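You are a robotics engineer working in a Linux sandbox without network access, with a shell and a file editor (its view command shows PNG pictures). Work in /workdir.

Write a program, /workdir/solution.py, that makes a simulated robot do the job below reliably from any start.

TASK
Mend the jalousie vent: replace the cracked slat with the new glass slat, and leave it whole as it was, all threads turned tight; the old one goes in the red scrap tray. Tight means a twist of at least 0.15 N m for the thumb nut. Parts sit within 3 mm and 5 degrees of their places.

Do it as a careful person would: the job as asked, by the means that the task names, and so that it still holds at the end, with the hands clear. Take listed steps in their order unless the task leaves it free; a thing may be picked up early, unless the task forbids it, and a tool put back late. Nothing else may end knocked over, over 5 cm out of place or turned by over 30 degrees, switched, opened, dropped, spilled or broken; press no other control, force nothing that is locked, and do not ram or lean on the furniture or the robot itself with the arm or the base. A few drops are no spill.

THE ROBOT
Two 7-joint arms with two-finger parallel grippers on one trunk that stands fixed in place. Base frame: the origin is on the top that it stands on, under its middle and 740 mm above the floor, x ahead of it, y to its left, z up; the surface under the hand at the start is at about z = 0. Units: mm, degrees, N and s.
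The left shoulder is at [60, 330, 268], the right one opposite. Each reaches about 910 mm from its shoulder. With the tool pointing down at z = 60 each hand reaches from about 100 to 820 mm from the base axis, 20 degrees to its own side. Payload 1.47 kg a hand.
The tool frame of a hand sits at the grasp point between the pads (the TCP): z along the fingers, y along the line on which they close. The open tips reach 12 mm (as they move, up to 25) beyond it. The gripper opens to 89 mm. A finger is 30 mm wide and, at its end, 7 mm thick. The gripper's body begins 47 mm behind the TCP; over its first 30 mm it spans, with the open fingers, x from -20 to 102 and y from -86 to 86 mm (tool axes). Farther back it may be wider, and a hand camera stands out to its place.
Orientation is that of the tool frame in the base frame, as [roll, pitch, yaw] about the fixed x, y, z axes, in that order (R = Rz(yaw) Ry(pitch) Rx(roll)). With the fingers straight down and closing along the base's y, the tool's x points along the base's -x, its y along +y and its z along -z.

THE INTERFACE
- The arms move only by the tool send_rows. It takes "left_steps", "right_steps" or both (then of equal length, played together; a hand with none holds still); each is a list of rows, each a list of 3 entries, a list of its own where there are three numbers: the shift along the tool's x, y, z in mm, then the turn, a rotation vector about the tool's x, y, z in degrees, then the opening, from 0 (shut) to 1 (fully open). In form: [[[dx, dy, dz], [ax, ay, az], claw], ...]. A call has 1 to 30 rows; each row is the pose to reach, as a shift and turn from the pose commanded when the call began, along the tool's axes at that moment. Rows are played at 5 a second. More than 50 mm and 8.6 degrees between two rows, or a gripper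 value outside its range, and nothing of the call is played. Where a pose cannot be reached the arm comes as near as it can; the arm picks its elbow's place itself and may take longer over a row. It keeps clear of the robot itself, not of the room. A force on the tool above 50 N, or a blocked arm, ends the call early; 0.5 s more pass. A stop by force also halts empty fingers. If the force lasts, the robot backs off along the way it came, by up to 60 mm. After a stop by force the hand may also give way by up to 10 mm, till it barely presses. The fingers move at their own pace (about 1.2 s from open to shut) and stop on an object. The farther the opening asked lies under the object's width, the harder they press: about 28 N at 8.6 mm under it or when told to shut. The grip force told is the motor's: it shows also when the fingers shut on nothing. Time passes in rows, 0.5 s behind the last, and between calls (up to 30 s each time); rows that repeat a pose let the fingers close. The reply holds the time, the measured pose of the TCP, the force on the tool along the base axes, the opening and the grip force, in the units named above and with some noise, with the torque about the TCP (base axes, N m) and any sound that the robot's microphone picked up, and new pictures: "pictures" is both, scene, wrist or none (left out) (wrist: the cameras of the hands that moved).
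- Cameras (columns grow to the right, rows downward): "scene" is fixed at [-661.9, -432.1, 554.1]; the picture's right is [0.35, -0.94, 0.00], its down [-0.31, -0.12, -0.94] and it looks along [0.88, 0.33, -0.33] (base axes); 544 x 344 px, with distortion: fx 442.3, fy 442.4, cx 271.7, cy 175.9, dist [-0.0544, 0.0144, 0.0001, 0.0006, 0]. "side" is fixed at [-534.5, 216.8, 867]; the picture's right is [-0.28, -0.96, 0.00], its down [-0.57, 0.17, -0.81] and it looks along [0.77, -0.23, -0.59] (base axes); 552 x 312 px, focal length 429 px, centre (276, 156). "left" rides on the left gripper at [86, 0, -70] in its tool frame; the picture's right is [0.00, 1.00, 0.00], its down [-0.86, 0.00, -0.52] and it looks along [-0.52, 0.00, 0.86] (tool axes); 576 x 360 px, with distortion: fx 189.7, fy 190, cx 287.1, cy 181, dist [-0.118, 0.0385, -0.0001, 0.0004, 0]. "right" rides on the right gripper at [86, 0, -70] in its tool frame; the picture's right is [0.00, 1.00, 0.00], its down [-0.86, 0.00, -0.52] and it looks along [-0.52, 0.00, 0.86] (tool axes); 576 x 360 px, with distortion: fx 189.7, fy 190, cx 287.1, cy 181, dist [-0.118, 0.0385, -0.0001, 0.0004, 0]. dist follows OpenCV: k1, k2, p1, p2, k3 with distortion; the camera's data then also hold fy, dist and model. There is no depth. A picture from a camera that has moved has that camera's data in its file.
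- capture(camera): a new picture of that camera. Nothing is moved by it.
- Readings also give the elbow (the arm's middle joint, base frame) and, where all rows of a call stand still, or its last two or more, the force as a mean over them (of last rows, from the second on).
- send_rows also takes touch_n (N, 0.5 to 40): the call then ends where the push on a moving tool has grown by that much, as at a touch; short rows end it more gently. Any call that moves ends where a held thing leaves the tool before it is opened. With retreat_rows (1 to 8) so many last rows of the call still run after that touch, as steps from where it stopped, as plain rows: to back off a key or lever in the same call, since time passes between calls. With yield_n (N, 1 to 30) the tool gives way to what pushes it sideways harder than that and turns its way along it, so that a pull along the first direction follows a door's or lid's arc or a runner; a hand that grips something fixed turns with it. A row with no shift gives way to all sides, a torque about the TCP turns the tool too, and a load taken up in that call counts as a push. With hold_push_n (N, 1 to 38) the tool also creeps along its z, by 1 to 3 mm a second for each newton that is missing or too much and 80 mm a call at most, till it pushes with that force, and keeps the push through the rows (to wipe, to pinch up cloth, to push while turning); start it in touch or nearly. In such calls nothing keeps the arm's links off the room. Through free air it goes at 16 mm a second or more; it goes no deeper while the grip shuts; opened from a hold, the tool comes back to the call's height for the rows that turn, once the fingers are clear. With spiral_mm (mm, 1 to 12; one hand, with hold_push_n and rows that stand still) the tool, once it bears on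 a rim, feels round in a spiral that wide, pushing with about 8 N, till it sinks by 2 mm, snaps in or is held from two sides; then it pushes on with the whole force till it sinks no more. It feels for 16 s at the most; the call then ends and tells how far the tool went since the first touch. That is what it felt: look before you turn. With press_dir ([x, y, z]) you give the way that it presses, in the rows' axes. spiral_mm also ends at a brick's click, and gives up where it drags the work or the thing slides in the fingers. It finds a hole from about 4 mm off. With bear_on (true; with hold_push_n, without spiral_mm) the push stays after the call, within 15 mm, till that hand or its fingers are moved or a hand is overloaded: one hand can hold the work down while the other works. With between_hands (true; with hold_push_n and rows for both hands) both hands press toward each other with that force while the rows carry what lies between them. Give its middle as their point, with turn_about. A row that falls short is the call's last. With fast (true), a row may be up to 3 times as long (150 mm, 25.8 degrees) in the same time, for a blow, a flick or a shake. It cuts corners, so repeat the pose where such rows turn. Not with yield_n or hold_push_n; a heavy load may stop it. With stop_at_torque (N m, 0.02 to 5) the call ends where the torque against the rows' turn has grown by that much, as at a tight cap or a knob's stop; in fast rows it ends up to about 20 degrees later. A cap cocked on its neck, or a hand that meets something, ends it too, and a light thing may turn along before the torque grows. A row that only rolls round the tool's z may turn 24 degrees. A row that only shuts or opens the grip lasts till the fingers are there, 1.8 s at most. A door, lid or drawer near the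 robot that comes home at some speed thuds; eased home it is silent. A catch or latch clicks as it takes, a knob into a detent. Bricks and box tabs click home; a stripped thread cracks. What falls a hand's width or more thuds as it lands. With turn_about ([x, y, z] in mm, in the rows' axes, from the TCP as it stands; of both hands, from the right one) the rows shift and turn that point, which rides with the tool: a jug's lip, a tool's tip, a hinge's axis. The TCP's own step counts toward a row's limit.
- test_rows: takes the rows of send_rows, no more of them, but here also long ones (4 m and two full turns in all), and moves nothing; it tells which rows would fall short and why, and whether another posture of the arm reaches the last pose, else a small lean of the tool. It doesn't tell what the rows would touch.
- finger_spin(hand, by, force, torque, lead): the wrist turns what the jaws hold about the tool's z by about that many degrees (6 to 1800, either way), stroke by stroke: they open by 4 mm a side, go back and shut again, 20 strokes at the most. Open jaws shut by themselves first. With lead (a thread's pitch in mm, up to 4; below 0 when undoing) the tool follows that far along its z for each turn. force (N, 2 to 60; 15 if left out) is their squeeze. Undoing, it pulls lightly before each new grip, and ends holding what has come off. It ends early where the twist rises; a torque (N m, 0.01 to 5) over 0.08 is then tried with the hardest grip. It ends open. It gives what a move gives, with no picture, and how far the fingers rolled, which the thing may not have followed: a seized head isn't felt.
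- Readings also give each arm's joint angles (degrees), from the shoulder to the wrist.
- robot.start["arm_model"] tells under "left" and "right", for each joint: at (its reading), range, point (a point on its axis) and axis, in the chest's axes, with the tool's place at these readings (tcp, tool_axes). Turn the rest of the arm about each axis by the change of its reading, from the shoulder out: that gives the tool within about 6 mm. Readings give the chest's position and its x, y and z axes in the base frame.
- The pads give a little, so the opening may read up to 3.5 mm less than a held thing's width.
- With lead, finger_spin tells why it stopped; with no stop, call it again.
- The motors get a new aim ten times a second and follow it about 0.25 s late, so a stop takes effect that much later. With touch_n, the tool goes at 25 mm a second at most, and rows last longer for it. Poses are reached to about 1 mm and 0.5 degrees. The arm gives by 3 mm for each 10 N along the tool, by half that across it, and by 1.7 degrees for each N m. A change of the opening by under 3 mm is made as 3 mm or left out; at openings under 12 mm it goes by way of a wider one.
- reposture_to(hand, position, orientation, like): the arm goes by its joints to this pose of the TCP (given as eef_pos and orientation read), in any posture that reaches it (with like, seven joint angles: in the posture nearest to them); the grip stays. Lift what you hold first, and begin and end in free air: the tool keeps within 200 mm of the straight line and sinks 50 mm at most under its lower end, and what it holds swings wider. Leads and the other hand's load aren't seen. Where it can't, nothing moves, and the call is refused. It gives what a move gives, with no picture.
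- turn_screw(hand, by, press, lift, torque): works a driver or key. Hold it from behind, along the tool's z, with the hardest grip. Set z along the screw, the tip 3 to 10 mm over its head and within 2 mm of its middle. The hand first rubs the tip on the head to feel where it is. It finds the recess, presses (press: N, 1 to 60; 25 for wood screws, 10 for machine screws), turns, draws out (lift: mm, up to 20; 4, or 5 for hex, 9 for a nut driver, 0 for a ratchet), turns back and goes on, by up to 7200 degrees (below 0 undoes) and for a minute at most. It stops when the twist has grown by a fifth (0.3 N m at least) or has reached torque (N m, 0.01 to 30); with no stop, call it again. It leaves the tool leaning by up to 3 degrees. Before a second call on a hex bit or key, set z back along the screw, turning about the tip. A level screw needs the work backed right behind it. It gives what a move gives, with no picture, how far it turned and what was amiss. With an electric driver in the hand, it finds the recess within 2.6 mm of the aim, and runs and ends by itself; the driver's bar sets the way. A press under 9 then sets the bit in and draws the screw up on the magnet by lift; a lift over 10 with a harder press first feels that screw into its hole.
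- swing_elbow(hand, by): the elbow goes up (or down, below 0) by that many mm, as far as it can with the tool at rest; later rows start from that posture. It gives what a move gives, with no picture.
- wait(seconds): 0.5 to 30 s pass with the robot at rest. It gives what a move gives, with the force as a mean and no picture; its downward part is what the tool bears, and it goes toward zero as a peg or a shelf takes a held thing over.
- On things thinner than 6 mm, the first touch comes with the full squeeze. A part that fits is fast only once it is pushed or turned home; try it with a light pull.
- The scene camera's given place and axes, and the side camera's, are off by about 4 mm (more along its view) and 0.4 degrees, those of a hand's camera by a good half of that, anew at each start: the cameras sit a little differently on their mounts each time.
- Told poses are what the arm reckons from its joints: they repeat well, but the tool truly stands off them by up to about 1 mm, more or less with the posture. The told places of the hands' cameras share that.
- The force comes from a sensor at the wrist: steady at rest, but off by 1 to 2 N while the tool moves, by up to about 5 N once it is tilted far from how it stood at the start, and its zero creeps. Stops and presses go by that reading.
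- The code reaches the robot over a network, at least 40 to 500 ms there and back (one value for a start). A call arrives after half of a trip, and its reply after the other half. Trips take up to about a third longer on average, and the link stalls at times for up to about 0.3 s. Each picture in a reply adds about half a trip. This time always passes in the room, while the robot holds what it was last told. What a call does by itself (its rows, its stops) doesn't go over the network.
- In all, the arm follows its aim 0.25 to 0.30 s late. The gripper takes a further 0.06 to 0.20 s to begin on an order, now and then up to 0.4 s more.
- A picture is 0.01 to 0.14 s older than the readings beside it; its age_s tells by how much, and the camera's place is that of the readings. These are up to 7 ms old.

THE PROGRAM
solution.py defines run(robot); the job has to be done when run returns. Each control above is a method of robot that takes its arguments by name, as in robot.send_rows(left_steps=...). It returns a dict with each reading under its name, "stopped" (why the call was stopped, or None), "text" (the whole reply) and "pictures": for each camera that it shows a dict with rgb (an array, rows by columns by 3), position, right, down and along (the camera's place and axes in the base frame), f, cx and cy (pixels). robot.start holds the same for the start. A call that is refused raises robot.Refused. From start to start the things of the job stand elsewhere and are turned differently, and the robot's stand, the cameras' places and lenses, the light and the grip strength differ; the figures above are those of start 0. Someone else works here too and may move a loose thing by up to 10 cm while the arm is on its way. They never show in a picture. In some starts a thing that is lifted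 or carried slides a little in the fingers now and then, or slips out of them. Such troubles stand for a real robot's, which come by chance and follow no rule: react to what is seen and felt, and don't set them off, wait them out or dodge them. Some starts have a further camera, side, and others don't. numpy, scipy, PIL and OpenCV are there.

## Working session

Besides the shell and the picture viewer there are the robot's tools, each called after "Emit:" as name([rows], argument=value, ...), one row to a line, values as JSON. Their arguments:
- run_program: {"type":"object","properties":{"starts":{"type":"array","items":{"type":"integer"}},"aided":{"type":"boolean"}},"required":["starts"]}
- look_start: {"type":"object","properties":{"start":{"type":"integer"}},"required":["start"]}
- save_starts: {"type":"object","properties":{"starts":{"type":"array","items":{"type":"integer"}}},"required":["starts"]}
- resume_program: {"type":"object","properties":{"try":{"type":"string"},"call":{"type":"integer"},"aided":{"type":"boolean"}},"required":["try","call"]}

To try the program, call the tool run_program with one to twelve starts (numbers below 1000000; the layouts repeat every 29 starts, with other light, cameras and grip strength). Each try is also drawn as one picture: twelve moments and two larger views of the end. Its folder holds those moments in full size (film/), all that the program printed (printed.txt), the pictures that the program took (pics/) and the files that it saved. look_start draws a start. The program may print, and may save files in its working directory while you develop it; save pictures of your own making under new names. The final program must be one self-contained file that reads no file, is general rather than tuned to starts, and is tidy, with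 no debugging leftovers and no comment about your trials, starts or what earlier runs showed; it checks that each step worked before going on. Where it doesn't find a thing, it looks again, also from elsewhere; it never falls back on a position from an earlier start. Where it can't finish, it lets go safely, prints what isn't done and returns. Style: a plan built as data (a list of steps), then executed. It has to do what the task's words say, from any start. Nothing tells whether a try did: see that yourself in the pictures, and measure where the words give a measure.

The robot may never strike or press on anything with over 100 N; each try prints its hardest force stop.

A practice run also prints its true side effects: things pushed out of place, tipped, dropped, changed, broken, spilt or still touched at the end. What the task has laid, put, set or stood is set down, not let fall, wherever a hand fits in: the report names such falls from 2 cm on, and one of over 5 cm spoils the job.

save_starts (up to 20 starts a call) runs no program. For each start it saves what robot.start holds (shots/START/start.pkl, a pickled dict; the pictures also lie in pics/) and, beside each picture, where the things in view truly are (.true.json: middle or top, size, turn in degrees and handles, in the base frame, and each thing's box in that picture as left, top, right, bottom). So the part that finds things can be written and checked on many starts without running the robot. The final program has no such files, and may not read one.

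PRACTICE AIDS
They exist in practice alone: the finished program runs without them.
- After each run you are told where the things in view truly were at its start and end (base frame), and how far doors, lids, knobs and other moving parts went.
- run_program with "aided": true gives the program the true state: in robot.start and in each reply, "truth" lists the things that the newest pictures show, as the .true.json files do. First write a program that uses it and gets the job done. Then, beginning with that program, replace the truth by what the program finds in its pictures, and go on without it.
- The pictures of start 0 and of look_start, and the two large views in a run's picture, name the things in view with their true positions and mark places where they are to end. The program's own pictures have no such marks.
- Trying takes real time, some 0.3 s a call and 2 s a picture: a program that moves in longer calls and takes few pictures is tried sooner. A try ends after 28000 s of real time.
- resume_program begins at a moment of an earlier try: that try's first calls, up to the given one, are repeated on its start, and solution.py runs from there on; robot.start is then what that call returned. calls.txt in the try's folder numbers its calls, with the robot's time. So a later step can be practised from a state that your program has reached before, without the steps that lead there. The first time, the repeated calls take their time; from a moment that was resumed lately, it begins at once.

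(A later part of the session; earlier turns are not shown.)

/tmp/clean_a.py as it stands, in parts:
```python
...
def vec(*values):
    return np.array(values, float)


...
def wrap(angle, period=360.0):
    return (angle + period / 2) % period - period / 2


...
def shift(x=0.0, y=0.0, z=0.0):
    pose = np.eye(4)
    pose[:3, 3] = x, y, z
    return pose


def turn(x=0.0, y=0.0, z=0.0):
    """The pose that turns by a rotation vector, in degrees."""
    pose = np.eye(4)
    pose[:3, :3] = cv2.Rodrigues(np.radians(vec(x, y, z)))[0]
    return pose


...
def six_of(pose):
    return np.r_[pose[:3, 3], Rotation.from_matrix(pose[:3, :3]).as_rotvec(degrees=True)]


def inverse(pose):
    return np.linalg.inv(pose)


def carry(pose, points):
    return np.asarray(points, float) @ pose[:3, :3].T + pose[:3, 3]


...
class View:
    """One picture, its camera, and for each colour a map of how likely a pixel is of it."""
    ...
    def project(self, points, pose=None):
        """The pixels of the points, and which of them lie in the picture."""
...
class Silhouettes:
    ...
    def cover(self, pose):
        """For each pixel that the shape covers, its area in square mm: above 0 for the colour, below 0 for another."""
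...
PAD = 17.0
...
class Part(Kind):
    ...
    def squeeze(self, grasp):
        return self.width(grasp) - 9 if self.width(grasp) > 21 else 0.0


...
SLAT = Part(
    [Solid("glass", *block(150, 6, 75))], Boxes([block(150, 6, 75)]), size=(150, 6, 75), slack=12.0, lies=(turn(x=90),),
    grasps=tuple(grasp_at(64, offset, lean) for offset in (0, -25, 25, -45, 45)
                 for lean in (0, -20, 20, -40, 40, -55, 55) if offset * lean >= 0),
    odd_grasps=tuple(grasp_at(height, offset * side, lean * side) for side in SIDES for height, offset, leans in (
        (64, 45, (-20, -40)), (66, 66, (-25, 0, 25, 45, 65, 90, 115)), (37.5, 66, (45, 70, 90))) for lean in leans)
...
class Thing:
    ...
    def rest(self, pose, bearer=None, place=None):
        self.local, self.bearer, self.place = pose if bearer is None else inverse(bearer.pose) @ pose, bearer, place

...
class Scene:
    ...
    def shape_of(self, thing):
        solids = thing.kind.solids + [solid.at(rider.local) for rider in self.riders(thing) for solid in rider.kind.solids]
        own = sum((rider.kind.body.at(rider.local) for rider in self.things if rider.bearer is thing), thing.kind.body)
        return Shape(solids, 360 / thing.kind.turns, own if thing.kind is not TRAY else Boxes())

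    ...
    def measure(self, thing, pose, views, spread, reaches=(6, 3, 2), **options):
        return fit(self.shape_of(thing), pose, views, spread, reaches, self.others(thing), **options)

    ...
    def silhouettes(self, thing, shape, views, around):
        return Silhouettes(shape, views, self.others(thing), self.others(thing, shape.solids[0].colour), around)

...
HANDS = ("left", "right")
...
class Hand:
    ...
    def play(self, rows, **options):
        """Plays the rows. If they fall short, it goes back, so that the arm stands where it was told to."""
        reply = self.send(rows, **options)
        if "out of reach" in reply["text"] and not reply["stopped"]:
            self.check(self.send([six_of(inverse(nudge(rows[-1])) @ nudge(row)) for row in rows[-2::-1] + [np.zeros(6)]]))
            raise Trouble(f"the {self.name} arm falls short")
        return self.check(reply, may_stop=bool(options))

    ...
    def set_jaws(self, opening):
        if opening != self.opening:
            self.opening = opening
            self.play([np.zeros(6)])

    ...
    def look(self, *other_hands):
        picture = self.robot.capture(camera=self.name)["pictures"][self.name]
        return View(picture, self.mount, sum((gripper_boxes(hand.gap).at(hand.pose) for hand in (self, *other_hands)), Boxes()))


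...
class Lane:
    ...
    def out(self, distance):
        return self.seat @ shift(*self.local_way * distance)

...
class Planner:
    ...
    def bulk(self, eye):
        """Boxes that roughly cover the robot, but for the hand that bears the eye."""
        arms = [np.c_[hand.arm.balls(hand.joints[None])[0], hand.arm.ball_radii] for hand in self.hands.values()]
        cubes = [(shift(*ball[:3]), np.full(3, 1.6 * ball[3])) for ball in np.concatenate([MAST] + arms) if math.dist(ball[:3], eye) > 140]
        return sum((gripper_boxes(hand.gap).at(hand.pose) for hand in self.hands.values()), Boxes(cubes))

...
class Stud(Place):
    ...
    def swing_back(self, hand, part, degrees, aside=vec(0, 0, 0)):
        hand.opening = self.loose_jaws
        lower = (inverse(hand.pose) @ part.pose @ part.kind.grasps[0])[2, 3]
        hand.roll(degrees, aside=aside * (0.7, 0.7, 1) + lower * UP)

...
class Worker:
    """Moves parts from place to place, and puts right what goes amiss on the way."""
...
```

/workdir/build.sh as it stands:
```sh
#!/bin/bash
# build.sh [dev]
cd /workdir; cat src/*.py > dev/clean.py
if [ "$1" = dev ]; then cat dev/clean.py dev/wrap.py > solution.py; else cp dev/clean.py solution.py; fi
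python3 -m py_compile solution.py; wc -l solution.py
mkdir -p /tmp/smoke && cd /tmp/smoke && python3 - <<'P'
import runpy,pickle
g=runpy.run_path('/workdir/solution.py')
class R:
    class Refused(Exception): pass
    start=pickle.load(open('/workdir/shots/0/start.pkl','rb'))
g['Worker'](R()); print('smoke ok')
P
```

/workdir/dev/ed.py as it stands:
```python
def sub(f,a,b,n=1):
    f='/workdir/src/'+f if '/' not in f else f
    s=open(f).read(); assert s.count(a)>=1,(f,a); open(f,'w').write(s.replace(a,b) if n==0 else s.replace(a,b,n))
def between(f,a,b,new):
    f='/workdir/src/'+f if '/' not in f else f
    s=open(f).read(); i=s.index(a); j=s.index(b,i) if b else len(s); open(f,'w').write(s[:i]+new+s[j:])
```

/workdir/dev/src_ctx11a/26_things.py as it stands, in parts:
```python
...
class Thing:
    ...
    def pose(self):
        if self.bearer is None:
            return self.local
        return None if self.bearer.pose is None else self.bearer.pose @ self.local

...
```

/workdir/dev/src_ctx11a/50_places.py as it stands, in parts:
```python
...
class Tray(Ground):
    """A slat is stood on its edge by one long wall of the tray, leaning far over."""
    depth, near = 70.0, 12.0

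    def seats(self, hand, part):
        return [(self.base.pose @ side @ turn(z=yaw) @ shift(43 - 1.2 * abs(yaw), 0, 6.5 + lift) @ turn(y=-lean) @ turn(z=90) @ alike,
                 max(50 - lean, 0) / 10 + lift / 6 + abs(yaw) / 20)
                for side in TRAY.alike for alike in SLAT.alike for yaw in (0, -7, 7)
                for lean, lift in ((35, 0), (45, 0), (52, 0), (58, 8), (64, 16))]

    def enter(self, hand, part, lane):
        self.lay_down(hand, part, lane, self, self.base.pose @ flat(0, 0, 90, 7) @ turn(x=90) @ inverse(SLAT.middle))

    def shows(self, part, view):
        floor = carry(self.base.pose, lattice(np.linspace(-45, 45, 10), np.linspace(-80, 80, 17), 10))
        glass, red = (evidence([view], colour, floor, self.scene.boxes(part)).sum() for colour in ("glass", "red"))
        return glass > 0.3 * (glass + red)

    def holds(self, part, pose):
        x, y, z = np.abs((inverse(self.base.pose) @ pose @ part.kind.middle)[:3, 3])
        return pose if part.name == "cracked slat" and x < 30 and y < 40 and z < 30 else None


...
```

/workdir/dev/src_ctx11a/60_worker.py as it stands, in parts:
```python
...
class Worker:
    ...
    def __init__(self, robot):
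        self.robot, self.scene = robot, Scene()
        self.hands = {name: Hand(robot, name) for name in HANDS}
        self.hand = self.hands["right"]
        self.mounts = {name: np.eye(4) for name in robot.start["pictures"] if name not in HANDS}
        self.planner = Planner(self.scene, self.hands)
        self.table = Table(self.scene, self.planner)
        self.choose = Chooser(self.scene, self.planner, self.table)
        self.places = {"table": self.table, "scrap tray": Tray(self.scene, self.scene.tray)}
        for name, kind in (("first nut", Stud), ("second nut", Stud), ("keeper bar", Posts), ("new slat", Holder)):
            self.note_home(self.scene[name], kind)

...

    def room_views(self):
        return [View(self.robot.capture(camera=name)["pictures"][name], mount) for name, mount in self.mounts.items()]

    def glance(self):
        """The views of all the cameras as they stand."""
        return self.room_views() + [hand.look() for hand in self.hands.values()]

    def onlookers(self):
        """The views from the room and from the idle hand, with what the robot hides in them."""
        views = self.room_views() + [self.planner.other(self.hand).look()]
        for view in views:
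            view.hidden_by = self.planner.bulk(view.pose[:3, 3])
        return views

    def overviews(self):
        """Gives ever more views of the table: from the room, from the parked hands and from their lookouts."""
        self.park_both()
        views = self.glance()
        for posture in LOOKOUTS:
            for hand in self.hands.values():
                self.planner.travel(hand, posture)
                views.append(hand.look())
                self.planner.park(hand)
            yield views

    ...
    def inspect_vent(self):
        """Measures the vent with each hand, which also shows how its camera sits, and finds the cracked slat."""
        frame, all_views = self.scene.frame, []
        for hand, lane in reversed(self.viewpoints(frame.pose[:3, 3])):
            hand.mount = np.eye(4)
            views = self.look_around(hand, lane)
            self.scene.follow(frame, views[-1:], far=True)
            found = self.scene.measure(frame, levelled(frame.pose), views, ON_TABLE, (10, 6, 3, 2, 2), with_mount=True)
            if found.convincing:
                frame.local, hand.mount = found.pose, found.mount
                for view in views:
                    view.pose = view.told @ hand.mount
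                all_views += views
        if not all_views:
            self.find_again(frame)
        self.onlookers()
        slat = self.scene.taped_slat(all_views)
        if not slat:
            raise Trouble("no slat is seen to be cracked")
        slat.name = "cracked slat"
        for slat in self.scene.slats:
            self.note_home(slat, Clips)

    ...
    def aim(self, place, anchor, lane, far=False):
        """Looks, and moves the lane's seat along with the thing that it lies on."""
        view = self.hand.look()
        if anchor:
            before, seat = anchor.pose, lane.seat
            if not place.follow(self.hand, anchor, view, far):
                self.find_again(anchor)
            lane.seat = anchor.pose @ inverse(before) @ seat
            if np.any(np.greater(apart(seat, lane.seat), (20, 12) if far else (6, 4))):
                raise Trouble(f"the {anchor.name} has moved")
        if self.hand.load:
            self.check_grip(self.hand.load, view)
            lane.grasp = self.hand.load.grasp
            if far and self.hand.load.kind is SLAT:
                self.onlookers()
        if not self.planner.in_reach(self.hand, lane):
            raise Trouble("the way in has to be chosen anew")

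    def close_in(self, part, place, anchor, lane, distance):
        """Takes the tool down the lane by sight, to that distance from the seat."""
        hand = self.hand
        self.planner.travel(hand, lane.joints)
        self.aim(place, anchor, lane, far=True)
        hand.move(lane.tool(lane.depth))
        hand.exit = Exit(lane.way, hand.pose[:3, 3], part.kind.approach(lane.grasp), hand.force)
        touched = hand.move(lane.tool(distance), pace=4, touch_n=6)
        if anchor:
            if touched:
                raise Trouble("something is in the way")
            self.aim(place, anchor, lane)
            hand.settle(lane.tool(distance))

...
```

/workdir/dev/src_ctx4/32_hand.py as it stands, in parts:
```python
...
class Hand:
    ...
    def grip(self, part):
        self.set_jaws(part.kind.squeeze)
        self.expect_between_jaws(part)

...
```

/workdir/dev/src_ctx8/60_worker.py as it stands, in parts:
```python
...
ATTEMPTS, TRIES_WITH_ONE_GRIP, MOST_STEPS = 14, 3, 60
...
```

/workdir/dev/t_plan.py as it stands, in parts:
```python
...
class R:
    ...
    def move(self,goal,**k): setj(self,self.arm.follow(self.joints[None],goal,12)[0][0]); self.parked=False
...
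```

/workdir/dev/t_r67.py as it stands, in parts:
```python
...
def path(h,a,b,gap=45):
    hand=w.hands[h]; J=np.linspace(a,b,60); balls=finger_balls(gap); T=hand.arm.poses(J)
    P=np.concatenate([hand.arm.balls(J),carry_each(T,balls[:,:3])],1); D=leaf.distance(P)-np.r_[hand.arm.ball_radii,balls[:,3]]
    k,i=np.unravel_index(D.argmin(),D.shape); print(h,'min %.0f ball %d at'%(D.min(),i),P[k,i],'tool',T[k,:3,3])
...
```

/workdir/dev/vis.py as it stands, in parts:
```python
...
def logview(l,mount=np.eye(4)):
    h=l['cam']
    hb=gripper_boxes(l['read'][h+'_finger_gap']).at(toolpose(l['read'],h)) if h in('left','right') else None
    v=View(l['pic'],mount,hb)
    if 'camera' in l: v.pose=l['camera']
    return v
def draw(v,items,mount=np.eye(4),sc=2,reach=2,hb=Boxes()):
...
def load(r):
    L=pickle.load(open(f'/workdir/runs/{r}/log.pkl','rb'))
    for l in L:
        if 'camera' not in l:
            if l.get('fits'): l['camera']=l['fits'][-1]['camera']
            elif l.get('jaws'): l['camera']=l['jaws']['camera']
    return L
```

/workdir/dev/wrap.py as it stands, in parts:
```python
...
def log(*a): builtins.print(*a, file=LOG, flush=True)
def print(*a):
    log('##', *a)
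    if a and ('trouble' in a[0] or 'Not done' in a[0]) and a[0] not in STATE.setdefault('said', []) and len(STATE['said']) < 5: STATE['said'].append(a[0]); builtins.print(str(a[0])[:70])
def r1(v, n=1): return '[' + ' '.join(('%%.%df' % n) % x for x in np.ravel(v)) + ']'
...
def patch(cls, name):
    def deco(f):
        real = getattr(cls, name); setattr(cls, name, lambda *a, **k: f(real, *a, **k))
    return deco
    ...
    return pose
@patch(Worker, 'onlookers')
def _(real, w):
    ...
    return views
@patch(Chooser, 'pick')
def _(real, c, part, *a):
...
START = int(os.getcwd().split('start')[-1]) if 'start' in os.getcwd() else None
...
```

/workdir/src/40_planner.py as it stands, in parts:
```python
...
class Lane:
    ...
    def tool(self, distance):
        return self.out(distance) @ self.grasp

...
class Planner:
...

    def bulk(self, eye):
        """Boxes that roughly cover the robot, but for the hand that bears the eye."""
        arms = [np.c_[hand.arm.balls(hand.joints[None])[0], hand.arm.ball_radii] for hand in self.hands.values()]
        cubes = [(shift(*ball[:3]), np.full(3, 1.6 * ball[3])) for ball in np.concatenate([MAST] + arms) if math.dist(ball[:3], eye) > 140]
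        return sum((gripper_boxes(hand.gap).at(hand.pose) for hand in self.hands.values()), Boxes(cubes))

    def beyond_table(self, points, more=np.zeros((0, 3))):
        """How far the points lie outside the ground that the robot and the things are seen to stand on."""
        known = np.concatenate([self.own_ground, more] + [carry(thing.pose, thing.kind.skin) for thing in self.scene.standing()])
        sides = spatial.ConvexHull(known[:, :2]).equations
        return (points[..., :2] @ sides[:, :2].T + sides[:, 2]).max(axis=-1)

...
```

```bash
cd /workdir; sed -n 1,72p src/26_things.py | grep -v '^$' | sed -n 1,62p; sed -n 104,116p src/26_things.py; cat > dev/t_swing.py <<'E'
exec(open('/workdir/dev/vis.py').read())
np.set_printoptions(precision=1)
class R:
    class Refused(Exception): pass
def setup(run):
    L=load(run); r=R(); r.start=pickle.load(open('/workdir/shots/%d/start.pkl'%(int(run.split('start')[1])%29),'rb')); w=Worker(r)
    for i,l in enumerate(L):
        o=l.get('onlookers')
        if not o: continue
        sc=w.scene; by={t.name:t for t in sc.things}; by.update(w.hands)
        for k,h in w.hands.items(): h.pose,h.joints,h.gap,h.load=o['poses'][k],o['joints'][k],o['gaps'][k],None
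        for t,(n,local,b) in zip(sc.things,o['things']): t.name=n; t.local,t.bearer=local,by.get(b)
        w.hand=w.hands[o['hand']]; w.hand.load=sc[o['load']] if o['load'] else None
        views=[logview(x) for x in L[i-o['n']+1:i+1]]
        for v,x in zip(views,L[i-o['n']+1:i+1]): v.hidden_by=w.planner.bulk(v.pose[:3,3]); v.cam=x['cam']
        yield w,views,logview(L[i-o['n']]),L[i]
if __name__=='__main__':
  ims=[]
  for run in sys.argv[1:]:
    mounts={}
    for w,views,own,l in setup(run):
        sc=w.scene; part=w.hand.load
        if not part:
            for v in views[:-1]:
                f=sc.measure(sc.frame,sc.frame.pose,[v],np.zeros(6),(6,3,2),with_mount=True); mounts[v.cam]=f.mount; print(run,v.cam,'s%.2f n%d'%(f.support,f.agreeing),six_of(f.mount))
            continue
        for v in views[:-1]: v.pose=v.told@mounts[v.cam]
        row=[]
        for v in views+[own]:
            s=sc.silhouettes(part,sc.shape_of(part),[v],part.pose[:3,3]); c=s.cover(part.pose); row.append('%s a%d f%.2f'%(getattr(v,'cam','own'),c.sum(),c.sum()/(np.abs(c).sum()+1)))
            px=v.project(carry(part.pose,(0,0,37))[None])[0][0]; im=draw(v,[(sc.shape_of(part),part.pose)],sc=3); x,y=(px*3).astype(int); im=cv2.copyMakeBorder(im,400,400,400,400,0); x,y=np.clip([x,y],-200,[im.shape[1]-600,im.shape[0]-600])+400
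            ims.append(im[y-150:y+150,x-190:x+190])
        ims+= [np.zeros((300,380,3),np.uint8)]*(3-len(views))
        print(run,l['tag'],part.name,row)
  cv2.imwrite('/workdir/view/m.png',np.vstack([np.hstack(ims[k:k+4]) for k in range(0,min(len(ims),24),4)]))
E
python dev/t_swing.py 028_start185 028_start206 028_start207 028_start200 028_start189 028_start196 028_start190
```

```text
# ---------------------------------------------------------------- the things of the job
FULL_OPENING = 89.0
PAD = 17.0
@dataclasses.dataclass(eq=False)
class Kind:
    """What a thing looks like and the room it takes. Its origin is at its foot."""
    solids: list
    body: Boxes
    turns: int = 2
    snug: bool = True
    def __post_init__(self):
        self.alike = [turn(z=360 * k / self.turns) for k in range(self.turns)]
        self.skin = np.concatenate([
            carry(middle, lattice(*(np.linspace(-0.5, 0.5, 2 + int(length / 35)) * length for length in size)))
            for middle, size in self.body.boxes])
@dataclasses.dataclass(eq=False)
class Part(Kind):
    """A kind of thing that the hands move. A grasp is the tool's pose in the part's frame. The odd grasps are for
    a part that lies anyhow, the rests are the leans that it may then be set down with, the best first,
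    and the lies are the ways that it comes to lie on a level surface."""
    size: tuple = ()
    slack: float = 18.0
    flips: bool = True
    reversing_cost: float = 0.0
    grasps: tuple = ()
    odd_grasps: tuple = ()
    rests: tuple = ()
    lies: tuple = (turn(),)
    def __post_init__(self):
        super().__post_init__()
        self.middle = shift(z=self.size[2] / 2)
        self.alike += [alike @ shift(z=self.size[2]) @ DOWN for alike in self.alike if self.flips]
    def either_way(self, pose):
        """The poses that look the same as this one, each with its cost."""
        return [(pose @ alike, self.reversing_cost * (k > 0)) for k, alike in enumerate(self.alike)]
    def width(self, grasp):
        return round(float(self.size[np.argmax(np.abs(grasp[:3, 1]))]), 1)
    def approach(self, grasp):
        return min(self.width(grasp) + self.slack, FULL_OPENING - 2)
    def squeeze(self, grasp):
        return self.width(grasp) - 9 if self.width(grasp) > 21 else 0.0
def block(length, width, top, x=0.0, y=0.0):
    return shift(x, y, top / 2), vec(length, width, top)
def grasp_at(height, offset=0.0, lean=0.0):
    """The tool's pose when the pads, leaning within the x-z plane, lie on the point at that height."""
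    return shift(offset, 0, height) @ turn(y=lean) @ shift(z=PAD) @ DOWN
def tipped(angle):
    """The leaflet's pose when it is tipped back over the rear edge of its foot."""
    return shift(y=95) @ turn(x=-angle) @ shift(y=-95)
SIDES = (-1, 1)
STUD_OFFSET, STUD_TOP, POST_TOP, BAR_TOP, THREAD = 145.0, 107.0, 80.5, 92.5, 6.5
                     for offset in (-100, -62, -20, 20, 62, 100) for lean in (0, math.copysign(25, offset))),
    rests=tuple(turn(x=lean) for lean in (0, -45, 45)))
SLAT = Part(
    [Solid("glass", *block(150, 6, 75))], Boxes([block(150, 6, 75)]), size=(150, 6, 75), slack=12.0, lies=(turn(x=90),),
    grasps=tuple(grasp_at(64, offset, lean) for offset in (0, -25, 25, -45, 45)
                 for lean in (0, -20, 20, -40, 40, -55, 55) if offset * lean >= 0),
    odd_grasps=tuple(grasp_at(height, offset * side, lean * side) for side in SIDES for height, offset, leans in (
        (64, 45, (-20, -40)), (66, 66, (-25, 0, 25, 45, 65, 90, 115)), (37.5, 66, (45, 70, 90))) for lean in leans)
    + tuple(shift(z=37.5) @ turn(x=90) @ grasp_at(height, offset, lean) for offset in (-64, -35, 0, 35, 64)
            for height, lean in ((-6, 0), (0, -25), (0, 25))),
    rests=(turn(x=90), turn(x=-90), turn(x=50), turn(x=-50), turn(x=50) @ turn(y=90), turn(x=50) @ turn(y=-90)))


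028_start185 scene s0.22 n133 [-0.4  2.5 -1.5 -0.2 -0.   0.1]
028_start185 side s0.42 n298 [ 0.1  0.5 -1.  -0.1  0.1  0.2]
028_start185 311 cracked slat ['scene a-1854 f-1.00', 'side a0 f0.00', 'left a-193 f-0.99', 'own a1019 f0.59']
028_start185 354 new slat ['scene a7075 f0.95', 'side a3408 f0.73', 'right a-447 f-0.41', 'own a1892 f0.98']
028_start206 scene s0.58 n362 [ 0.4  0.3  6.  -0.2  0.2 -0.3]
028_start206 side s0.49 n121 [ 1.1  1.6 -1.  -0.4  0.3 -0. ]
028_start206 203 cracked slat ['scene a0 f0.00', 'side a224 f0.53', 'left a0 f0.00', 'own a1500 f0.78']
028_start206 245 new slat ['scene a5899 f1.00', 'side a3910 f1.00', 'left a11886 f0.99', 'own a1795 f0.85']
028_start207 scene s0.39 n324 [ 0.1 -1.9  3.4  0.1 -0.1 -0.1]
028_start207 side s0.00 n0 [0. 0. 0. 0. 0. 0.]
028_start207 372 cracked slat ['scene a5363 f0.95', 'side a0 f0.00', 'right a0 f0.00', 'own a1051 f0.77']
028_start207 412 new slat ['scene a668 f0.83', 'side a266 f1.00', 'left a6961 f0.87', 'own a1986 f1.00']
028_start200 scene s0.46 n316 [ 0.3  0.7  1.4 -0.4 -0.  -0. ]
028_start200 side s0.53 n479 [ 1.8  0.5 -1.5 -0.1  0.4  0. ]
028_start200 232 cracked slat ['scene a-1426 f-1.00', 'side a9248 f0.91', 'left a0 f0.00', 'own a1322 f0.79']
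028_start200 273 new slat ['scene a6723 f0.97', 'side a1320 f1.00', 'right a6649 f0.97', 'own a1762 f0.96']
028_start189 scene s0.43 n352 [ 0.2  2.   1.3 -0.5  0.   0.1]
028_start189 side s0.57 n532 [ 0.1  0.4  3.8 -0.1  0.1  0. ]
028_start189 205 cracked slat ['scene a7718 f0.92', 'side a8374 f0.94', 'left a-528 f-0.45', 'own a1651 f0.82']
028_start189 247 new slat ['scene a561 f1.00', 'side a251 f1.00', 'left a1481 f0.85', 'own a1704 f0.90']
028_start196 scene s0.10 n51 [ 0.5 -0.4 -0.   0.1  0.1  0. ]
028_start196 side s0.68 n617 [ 1.1  1.   4.8 -0.2  0.3 -0.3]
028_start196 204 cracked slat ['scene a-1373 f-1.00', 'side a115 f0.26', 'left a0 f0.00', 'own a1525 f0.85']
028_start196 245 new slat ['scene a2292 f0.98', 'side a1541 f0.91', 'left a5366 f0.74', 'own a1517 f0.83']
028_start190 scene s0.57 n402 [-0.4 -0.8  6.4  0.2  0.2  0.1]
028_start190 side s0.44 n412 [ 0.2 -0.   1.4 -0.1  0.1  0.1]
028_start190 207 cracked slat ['scene a-1301 f-0.89', 'side a1137 f0.65', 'right a0 f0.00', 'own a963 f0.60']
028_start190 245 new slat ['scene a6924 f0.97', 'side a598 f1.00', 'right a4076 f0.99', 'own a1912 f0.94']
```

View /workdir/view/m.png

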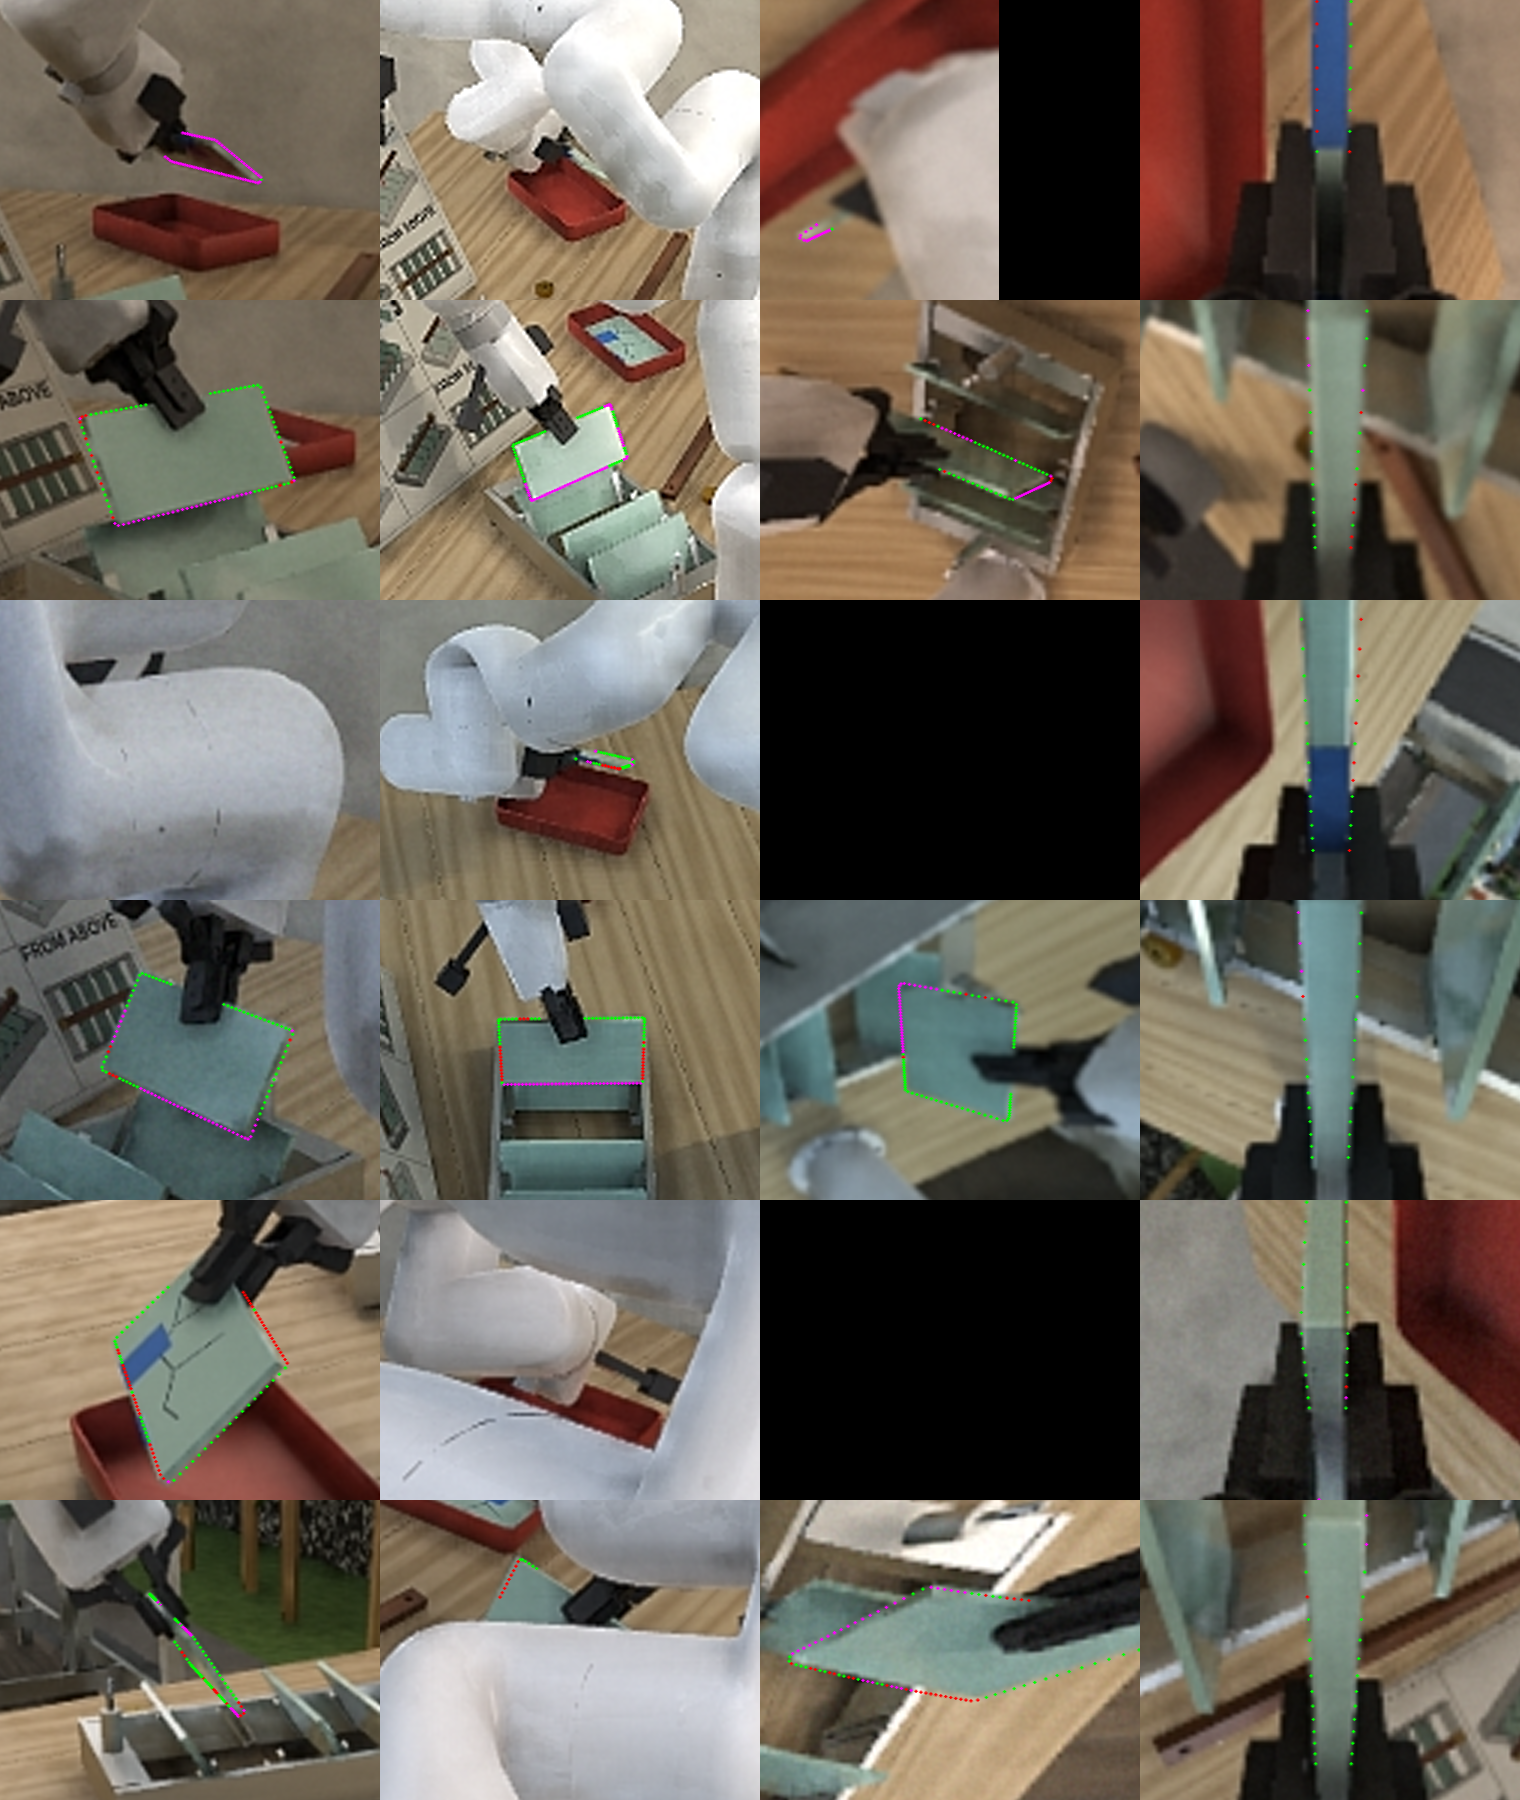

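```bash
cd /workdir; cut -c1-190 /tmp/tplan3.txt
```

```text
19 38s 45 n39/28 v1.4 v0.0 re:no pick re:no pick L18/1s48 L1/0 R0/2 R0/0b52 L2/0s70 R0/0 FAIL tighten the first thumb nut: the first nut can't be handed over
1000 27s 41 n61/31 v0.4 v0.0 L1/0 R1/2 L0/0 R0/0b52 R1/0s70 L0/0 L0/1 R0/1
1001 30s 37 n73/30 v0.0 v0.0 L1/0 L1/1 L0/1 L0/1b45 L0/0s70 L0/0 L0/1 L0/1
```

```bash
cd /workdir; python - <<'E'
import sys; sys.path.insert(0,'dev')
from ed import *
between('40_planner.py',"    def bulk(self, eye):","    def beyond_table(","")
between('60_worker.py',"    def room_views(self):","    def overviews(self):",'''    def glance(self):
        """The views of all the cameras as they stand."""
        fixed = [name for name in self.robot.start["pictures"] if name not in HANDS]
        return [View(self.robot.capture(camera=name)["pictures"][name]) for name in fixed] + [hand.look() for hand in self.hands.values()]

''')
sub('60_worker.py','''        self.mounts = {name: np.eye(4) for name in robot.start["pictures"] if name not in HANDS}
''','')
sub('60_worker.py','''        self.onlookers()
        slat =''','''        slat =''')
sub('60_worker.py','''            if far and self.hand.load.kind is SLAT:
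                self.onlookers()
''','')
sub('60_worker.py','''        touched = hand.move(lane.tool(distance), pace=4, touch_n=6)
''','''        if place.one_try:
            hand.tries = TRIES_WITH_ONE_GRIP
        touched = hand.move(lane.tool(distance), pace=4, touch_n=6)
''')
sub('50_places.py','''    """A slat is stood on its edge by one long wall of the tray, leaning far over."""
    depth, near = 70.0, 12.0
''','''    """A slat is stood on its edge by one long wall of the tray, leaning far over.
    One that has swung in the jaws drags the light tray along, so it gets just one try with each grip."""
    depth, near, one_try = 70.0, 12.0, True
''')
between('/workdir/dev/wrap.py',"@patch(Worker, 'onlookers')","@patch(Chooser, 'pick')","")
E
sed -n 1,200p src/50_places.py
```

```text
# ---------------------------------------------------------------- the places of the parts

class Place:
    """Where a part sits on its base. The tool waits depth mm out of the seat, and aims anew near mm out of it."""
    kind, depth, near, loose = None, 60.0, 8.0, 0.0

    def __init__(self, scene, base=None, seat=None):
        self.scene, self.base, self.seat = scene, base, seat

    def seats(self, hand, part):
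        """The poses that the part may be given here, each with its cost."""
        return part.kind.either_way(self.base.pose @ self.seat)

    def grasps(self, part):
        """The grasps that the part may be taken from here with, each with its cost."""
        odd = part.kind.odd_grasps if self.seat is None else ()
        return [(grasp, 0.0) for grasp in part.kind.grasps] + [(grasp, 6.0) for grasp in odd]

    def way(self):
        return UP if self.seat is None else (self.base.pose @ self.seat)[:3, 2]

    def lanes_in(self, part, seat, grasp, cost=0.0):
        return [Lane(seat, grasp, self.way() @ seat[:3, :3], self.depth, cost)]

    def lanes_out(self, part, seat, grasp, cost):
        return self.lanes_in(part, seat, grasp, cost)

    def follow(self, hand, anchor, view, far):
        return self.scene.follow(anchor, [view], far)

    def height(self, part, lane):
        return (part.pose[:3, 3] - lane.seat[:3, 3]) @ lane.way

    def lower(self, hand, lane, height, pace=1.5, touch=3.0):
        """Moves the held part toward that height over its seat. Tells whether it touched something on the way."""
        return hand.move(lane.out(height) @ hand.load.grasp, pace, touch_n=touch)

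    def expect_seated(self, part, lane, within):
        if self.height(part, lane) > within:
            raise Trouble(f"the {part.name} stops {self.height(part, lane):.0f} mm short of its seat")

    def free(self, hand, part, lane):
        """With the open jaws around the part: makes it the hand's load."""
        hand.set_jaws(part.kind.squeeze(lane.grasp))
        hand.expect_between_jaws(part, lane.grasp)
        hand.take(part, lane.seat, lane.grasp)

    def enter(self, hand, part, lane):
        """With the part held near its seat: seats it and lets go."""
        if not self.lower(hand, lane, -10):
            raise Trouble(f"nothing bears the {part.name}")
        self.expect_seated(part, lane, within=10)
        hand.let_go(self, lane.seat)

    def shows(self, part, view):
        """Whether the view shows the part where it was put."""
        found = self.scene.confirm(part, view)
        return (found.convincing or found.support > 0.2) and np.all(np.less(apart(part.pose, found.pose), (5, 8)))

    def will_do(self, part):
        """Whether a part that was meant for this place may stay as it has been found."""
        return False

    def holds(self, part, pose):
        """The part's pose in this place, if a part found in that pose has fallen into it, or else None."""
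        if part.kind is not self.kind or any(thing.place is self for thing in self.scene.things):
            return None
        seat = self.base.pose @ self.seat
        for alike in part.kind.alike:
            x, y, z, *lean = six_of(inverse(seat) @ pose @ alike)
            if math.hypot(x, y) < 4 and -5 < z < self.loose + 5 and np.linalg.norm(lean) < (25 if part.kind is NUT else 4):
                return seat @ shift(z=self.loose * (z > self.loose / 2))
        return None


class Holder(Place):
    """The slot that the new slat stands in. From its lane the slat shows edge-on, so the hand also looks from one side."""
    kind, depth, aside, side_view = SLAT, 55.0, 35.0, None

    def lanes_out(self, part, seat, grasp, cost):
        return [dataclasses.replace(lane, sweep=2 * self.aside) for lane in self.lanes_in(part, seat, grasp, cost)]

    def follow(self, hand, anchor, view, far):
        if far:
            hand.roll(self.aside)
            self.side_view = hand.look()
            hand.roll(-self.aside)
        return self.scene.follow(anchor, [view, self.side_view], far)


class Anywhere(Place):
    """Where a part has fallen. It is drawn out the way that it catches least on the other things."""

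    def lanes_out(self, part, seat, grasp, cost):
        """The jaws may also come at a slat's faces more steeply than it lies, and line it up as they shut."""
        pads, lanes = grasp @ shift(z=PAD), self.ways_out(part, seat, grasp, cost)
        if lanes and part.kind.width(grasp) < 10:
            skewed = min((seat @ pads @ turn(x=14 * side) @ inverse(pads) for side in SIDES), key=lambda pose: (pose @ grasp)[2, 2])
            lanes += self.ways_out(part, skewed, grasp, cost + 4)
        return lanes

    def ways_out(self, part, seat, grasp, cost):
        tool = seat @ grasp
        if tool[2, 2] > 0:
            return []
        upward = unit(UP - tool[2, 1] * tool[:3, 1] - 0.1 * tool[:3, 2])
        skin, others, lanes = carry(seat, part.kind.skin), self.scene.others(part), []
        for way, depth in itertools.product((upward, -tool[:3, 2]), (60.0, 110.0)):
            path = np.r_[np.linspace(0, depth, 7)[:, None] * way, depth * way + vec(25, 50)[:, None] * UP]
            sunk = np.maximum(-others.distance(skin + path[:, None]), 0)
            snag = np.maximum(sunk - sunk[0], 0).sum() / 10
            lanes.append(Lane(seat, grasp, way @ seat[:3, :3], depth, cost + snag + depth / 300))
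        return [min(lanes[:2], key=lambda lane: lane.cost), min(lanes[2:], key=lambda lane: lane.cost)]

    def follow(self, hand, anchor, view, far):
        found = self.scene.confirm(anchor, view)
        return found.fill > 0.3 and apart(anchor.pose, found.pose)[0] < 12


class Ground(Place):
    """A level surface. A part that the tool can't set on it squarely is set down leaning, and eased down."""

    def will_do(self, part):
        return part.place is self

    def lay_down(self, hand, part, lane, place=None, seat=None):
        self.lower(hand, lane, -3)
        self.expect_seated(part, lane, within=14)
        hand.let_go(place, seat)
        hand.set_jaws(min(hand.opening + 8, FULL_OPENING))
        closing = hand.pose[:3, 1]
        hand.move(shift(*unit(UP - closing * closing[2]) * 26) @ hand.pose, pace=3, touch_n=8)


class Table(Ground):
    """Any free spot on the table, near the vent."""

    def __init__(self, scene, planner):
        super().__init__(scene)
        self.planner = planner

    def seats(self, hand, part):
        frame, tray = self.scene.frame.pose, self.scene.tray
        spots = carry(frame, lattice(np.arange(-480, 481, 30), np.arange(-480, 481, 30), 0))
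        spots = spots[np.abs(np.linalg.norm(spots - hand.arm.shoulder * (1, 1, 0), axis=1) - 440) < 220]
        yaws = yaw_of(frame) + np.arange(0, 360, 90 if part.kind is NUT else 30)
        lying = lattice(np.linspace(-0.5, 0.5, 9) * part.kind.size[0], vec(-0.5, 0, 0.5) * max(part.kind.size[1:]), 0)
        outlines = np.array([carry(turn(z=yaw), lying) for yaw in yaws])
        points = spots[:, None, None] + outlines
        room = np.minimum(self.scene.obstacles(part).distance(points), tray.kind.body.at(tray.pose).distance(points) - 60).min(axis=-1)
        by_robot = beyond_balls(points, self.planner.fixed).min(axis=-1)
        beyond = self.planner.beyond_table(spots[:, None, None] + 0.7 * outlines).max(axis=-1)
        way = np.linalg.norm(spots - part.pose[:3, 3], axis=1) / 300 + 2 * self.planner.hazard(np.linspace(part.pose[:3, 3], spots, 12, axis=1))
        cramped = 3 * (90 - room) if part.kind is SLAT else 70 - room
        costs = np.maximum([cramped, 130 - by_robot, beyond + 40], 0).sum(axis=0) / 40 + 6 * (beyond > 0) + way[:, None] - way.min()
        costs[(room < 18) | (by_robot < 38) | (beyond > 60)] = math.inf
        best = np.column_stack(np.unravel_index(np.argsort(costs, axis=None)[:300], costs.shape))
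        return [(flat(*spots[i, :2], yaws[k]), costs[i, k]) for i, k in best if costs[i, k] < math.inf]

    def lanes_in(self, part, seat, grasp, cost=0.0):
        lanes = []
        for rank, rest in enumerate(part.kind.rests):
            lean = tilt_of(rest @ grasp @ DOWN)
            if lean < 68 and len(lanes) < 2:
                skin, fingers = carry(rest, part.kind.skin), finger_balls(part.kind.approach(grasp))
                tips = np.min(carry(rest @ grasp, fingers[:, :3])[:, 2] - fingers[:, 3])
                foot = np.r_[skin.mean(axis=0)[:2], min(skin[:, 2].min() - (lean > 30) * 3, tips + 1)]
                lanes += super().lanes_in(part, seat @ shift(*-foot) @ rest, grasp, cost + rank)
                if lean < 30:
                    break
        return lanes

    def lanes_out(self, part, seat, grasp, cost):
        return super().lanes_in(part, seat, grasp, cost)

    def expect_seated(self, part, lane, within):
        """A part that has been hard to get rid of is left where it first touches."""
        if part.bearer.tries <= TRIES_WITH_ONE_GRIP:
            super().expect_seated(part, lane, within)

    def enter(self, hand, part, lane):
        if part.kind is SLAT or tilt_of(lane.seat) > 10 or lane.seat[2, 3] > 1:
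            self.lay_down(hand, part, lane)
        else:
            super().enter(hand, part, lane)
            part.local = levelled(lane.seat)

    def shows(self, part, view):
        return self.scene.follow(part, [view])

    def will_do(self, part):
        skin = carry(part.pose, part.kind.skin)
        return part.place is self or part.kind is SLAT and skin[:, 2].max() < 15 < self.scene.boxes(part).distance(skin).min()

    def holds(self, part, pose):
        lying = min((pose @ flip for flip in part.kind.alike[::part.kind.turns]), key=tilt_of)
        in_the_open = tilt_of(lying) < 12 and abs(lying[2, 3]) < 4 and self.scene.within_vent(lying[:3, 3]) < 0
        return levelled(lying) if part.kind is not SLAT and in_the_open else None
```

```bash
cd /workdir; python - <<'E'
import sys; sys.path.insert(0,'dev')
from ed import *
sub('50_places.py','''    kind, depth, near, loose = None, 60.0, 8.0, 0.0
''','''    kind, depth, near, loose, one_try = None, 60.0, 8.0, 0.0, False
''')
E
./build.sh; grep -n "onlookers\|mounts\|bulk\|room_views" src/* dev/wrap.py; cat src/10_geometry.py | sed -n 1,93p | grep -n "^def" ; cut -c1-190 /tmp/tplan3.txt | tail -n +4
```

```text
2107 solution.py
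smoke ok
8:def vec(*values):
12:def unit(v):
16:def wrap(angle, period=360.0):
20:def heading(v):
24:def shift(x=0.0, y=0.0, z=0.0):
30:def turn(x=0.0, y=0.0, z=0.0):
37:def flat(x, y, yaw, z=0.0):
41:def nudge(six):
45:def nudges(sixes):
51:def six_of(pose):
55:def inverse(pose):
59:def carry(pose, points):
63:def carry_each(poses, points):
67:def raised(pose, height):
71:def yaw_of(pose):
75:def levelled(pose):
79:def tilt_of(pose):
83:def apart(first, second):
89:def lattice(xs, ys, zs):
1002 27s 42 n69/27 v0.1 v0.0 L1/0 L1/0 L0/1 L0/2b45 L0/0s70 L0/0 L0/1 L0/1
1003 25s 55 n51/39 v1.0 v0.3 L1/1 R1/1 L0/1 R0/0b52 R0/0s70 L0/0 L0/1 R0/1
1004 29s 37 n999/26 v0.4 v0.0 L1/1 L1/0 L0/0 L0/0b52 R0/0s70 L0/0 L0/1 L0/1
```

```bash
cd /workdir; for s in 185 206 200; do grep "stop_at_torque" runs/028_start$s/log.txt | grep STOP | sed 's/{.*}//' | cut -c1-170; done; grep -il "crack" runs/02[1-8]*/log.txt | head -3; grep -h "sound\|heard" runs/028*/log.txt | sed 's/.*\[//' | sort | uniq -c | sort -rn | head
```

```text
531 t888 r 3x[0.0 0.0 0.1][0 0 48] -> [177.8 268.0 119.5] F[0.9 -1.2 0.4] Mz-0.09 g27.3 STOP the torque grew by the amount asked; the comm 
533 t892 r 13x[0.0 0.0 0.1][0 0 48] -> [177.8 268.1 121.0] F[-0.3 -0.7 0.3] Mz-0.17 g27.3 STOP the torque grew by the amount asked; the comm 
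592 t1009 r 11x[0.0 0.0 0.7][0 0 240] -> [425.2 117.2 119.3] F[0.2 -1.3 0.3] Mz-0.08 g27.5 STOP the torque grew by the amount asked; the comm 
594 t1013 r 13x[0.0 0.0 0.1][0 0 48] -> [425.5 117.3 121.4] F[0.1 -0.8 0.2] Mz-0.26 g26.7 STOP the torque grew by the amount asked; the comm 
392 t696 r 11x[0.0 0.0 0.7][0 0 240] -> [228.9 -40.1 120.5] F[0.0 -1.8 2.8] Mz-0.03 g27.7 STOP the torque grew by the amount asked; the comm 
394 t700 r 13x[0.0 0.0 0.1][0 0 48] -> [228.2 -40.2 119.9] F[-0.5 0.2 0.2] Mz-0.10 g27.7 STOP the torque grew by the amount asked; the comm 
455 t827 l 11x[0.0 0.0 0.7][0 0 240] -> [377.2 -288.9 121.5] F[1.8 1.5 0.0] Mz-0.07 g26.7 STOP the torque grew by the amount asked; the comm 
457 t833 l 13x[0.0 0.0 0.1][0 0 48] -> [377.7 -289.2 121.0] F[-0.2 1.0 0.6] Mz-0.21 g26.7 STOP the torque grew by the amount asked; the comm 
374 t757 l 11x[0.0 0.0 0.7][0 0 240] -> [361.1 -99.8 121.6] F[1.3 1.6 0.1] Mz0.03 g27.6 STOP the torque grew by the amount asked; the comm 
376 t763 l 13x[0.0 0.0 0.1][0 0 48] -> [361.3 -99.7 120.1] F[1.6 0.8 -0.4] Mz-0.18 g27.3 STOP the torque grew by the amount asked; the comm 
436 t893 r 11x[0.0 0.0 0.7][0 0 240] -> [566.9 103.4 121.6] F[-0.4 0.8 0.0] Mz-0.08 g27.3 STOP the torque grew by the amount asked; the comm 
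438 t899 r 13x[0.0 0.0 0.1][0 0 48] -> [566.1 104.0 120.1] F[-1.3 1.1 -0.2] Mz-0.21 g27.3 STOP the torque grew by the amount asked; the comm 
runs/021_start117/log.txt
runs/021_start119/log.txt
runs/021_start124/log.txt
      1 'heard: thud']
```

```bash
cd /workdir; cat > dev/trial.py <<'E'
if START in (211, 223):
    @patch(Planner, 'rate')
    def _(real, pl, hand, lanes, *a, **k):
        other = pl.other(hand)
        lanes = [l for l in lanes if not (l.sweep and l.depth > 0 and l.seat[2, 3] > 80 and np.hypot(*(l.seat[:2, 3] - other.arm.shoulder[:2])) < 230)]
        return real(pl, hand, lanes, *a, **k)
SWING = {205: ('cracked slat', 25), 210: ('cracked slat', -25), 208: ('new slat', 14)}
if START in SWING:
    @patch(Worker, 'fetch')
    def _(real, w, part, target):
        real(w, part, target)
        if part.name == SWING[START][0] and not STATE.get('swung'):
            STATE['swung'] = 1; pads = w.hand.pose @ shift(z=PAD)
            part.rest(pads @ turn(y=SWING[START][1]) @ inverse(pads) @ part.pose, w.hand); log('   FORCED swing')
if START in (204, 212):
    @patch(Stud, 'tighten')
    def _(real, place, hand, part, lane):
        real(place, hand, part, lane)
        place.swing_back(hand, part, 0.01); hand.set_jaws(0.0 if START == 212 else part.kind.squeeze(lane.grasp)); hand.play([np.zeros(6)] * 3); m0 = hand.moment[2]; out = []
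        sign = -1 if 'first' in part.name else 1
        for k in range(14):
            hand.play([vec(0, 0, 0, 0, 0, sign * 1.0)] * 3); out.append(hand.moment[2] - m0)
        log('   TORQUE %s per degree %+d: %s' % (part.name, sign, r1(out, 2)))
        place.swing_back(hand, part, 0.01)
E
./build.sh dev; cut -c1-190 /tmp/tplan3.txt | grep -v "s70 [LR][0-9]/[0-9] [LR][0-9]/[0-9] [LR][0-9]/[0-9]$"; wc -l /tmp/tplan3.txt
```

```text
2218 solution.py
smoke ok
19 38s 45 n39/28 v1.4 v0.0 re:no pick re:no pick L18/1s48 L1/0 R0/2 R0/0b52 L2/0s70 R0/0 FAIL tighten the first thumb nut: the first nut can't be handed over
1005 72s 51 n37/28 v2.5 v0.0 re:no pick re:no pick re:no pick L13/1s48 R1/0 R0/1 R0/0b52 L2/0s70 R0/0 FAIL tighten the first thumb nut: the first nut can't be handed over
9 /tmp/tplan3.txt
```

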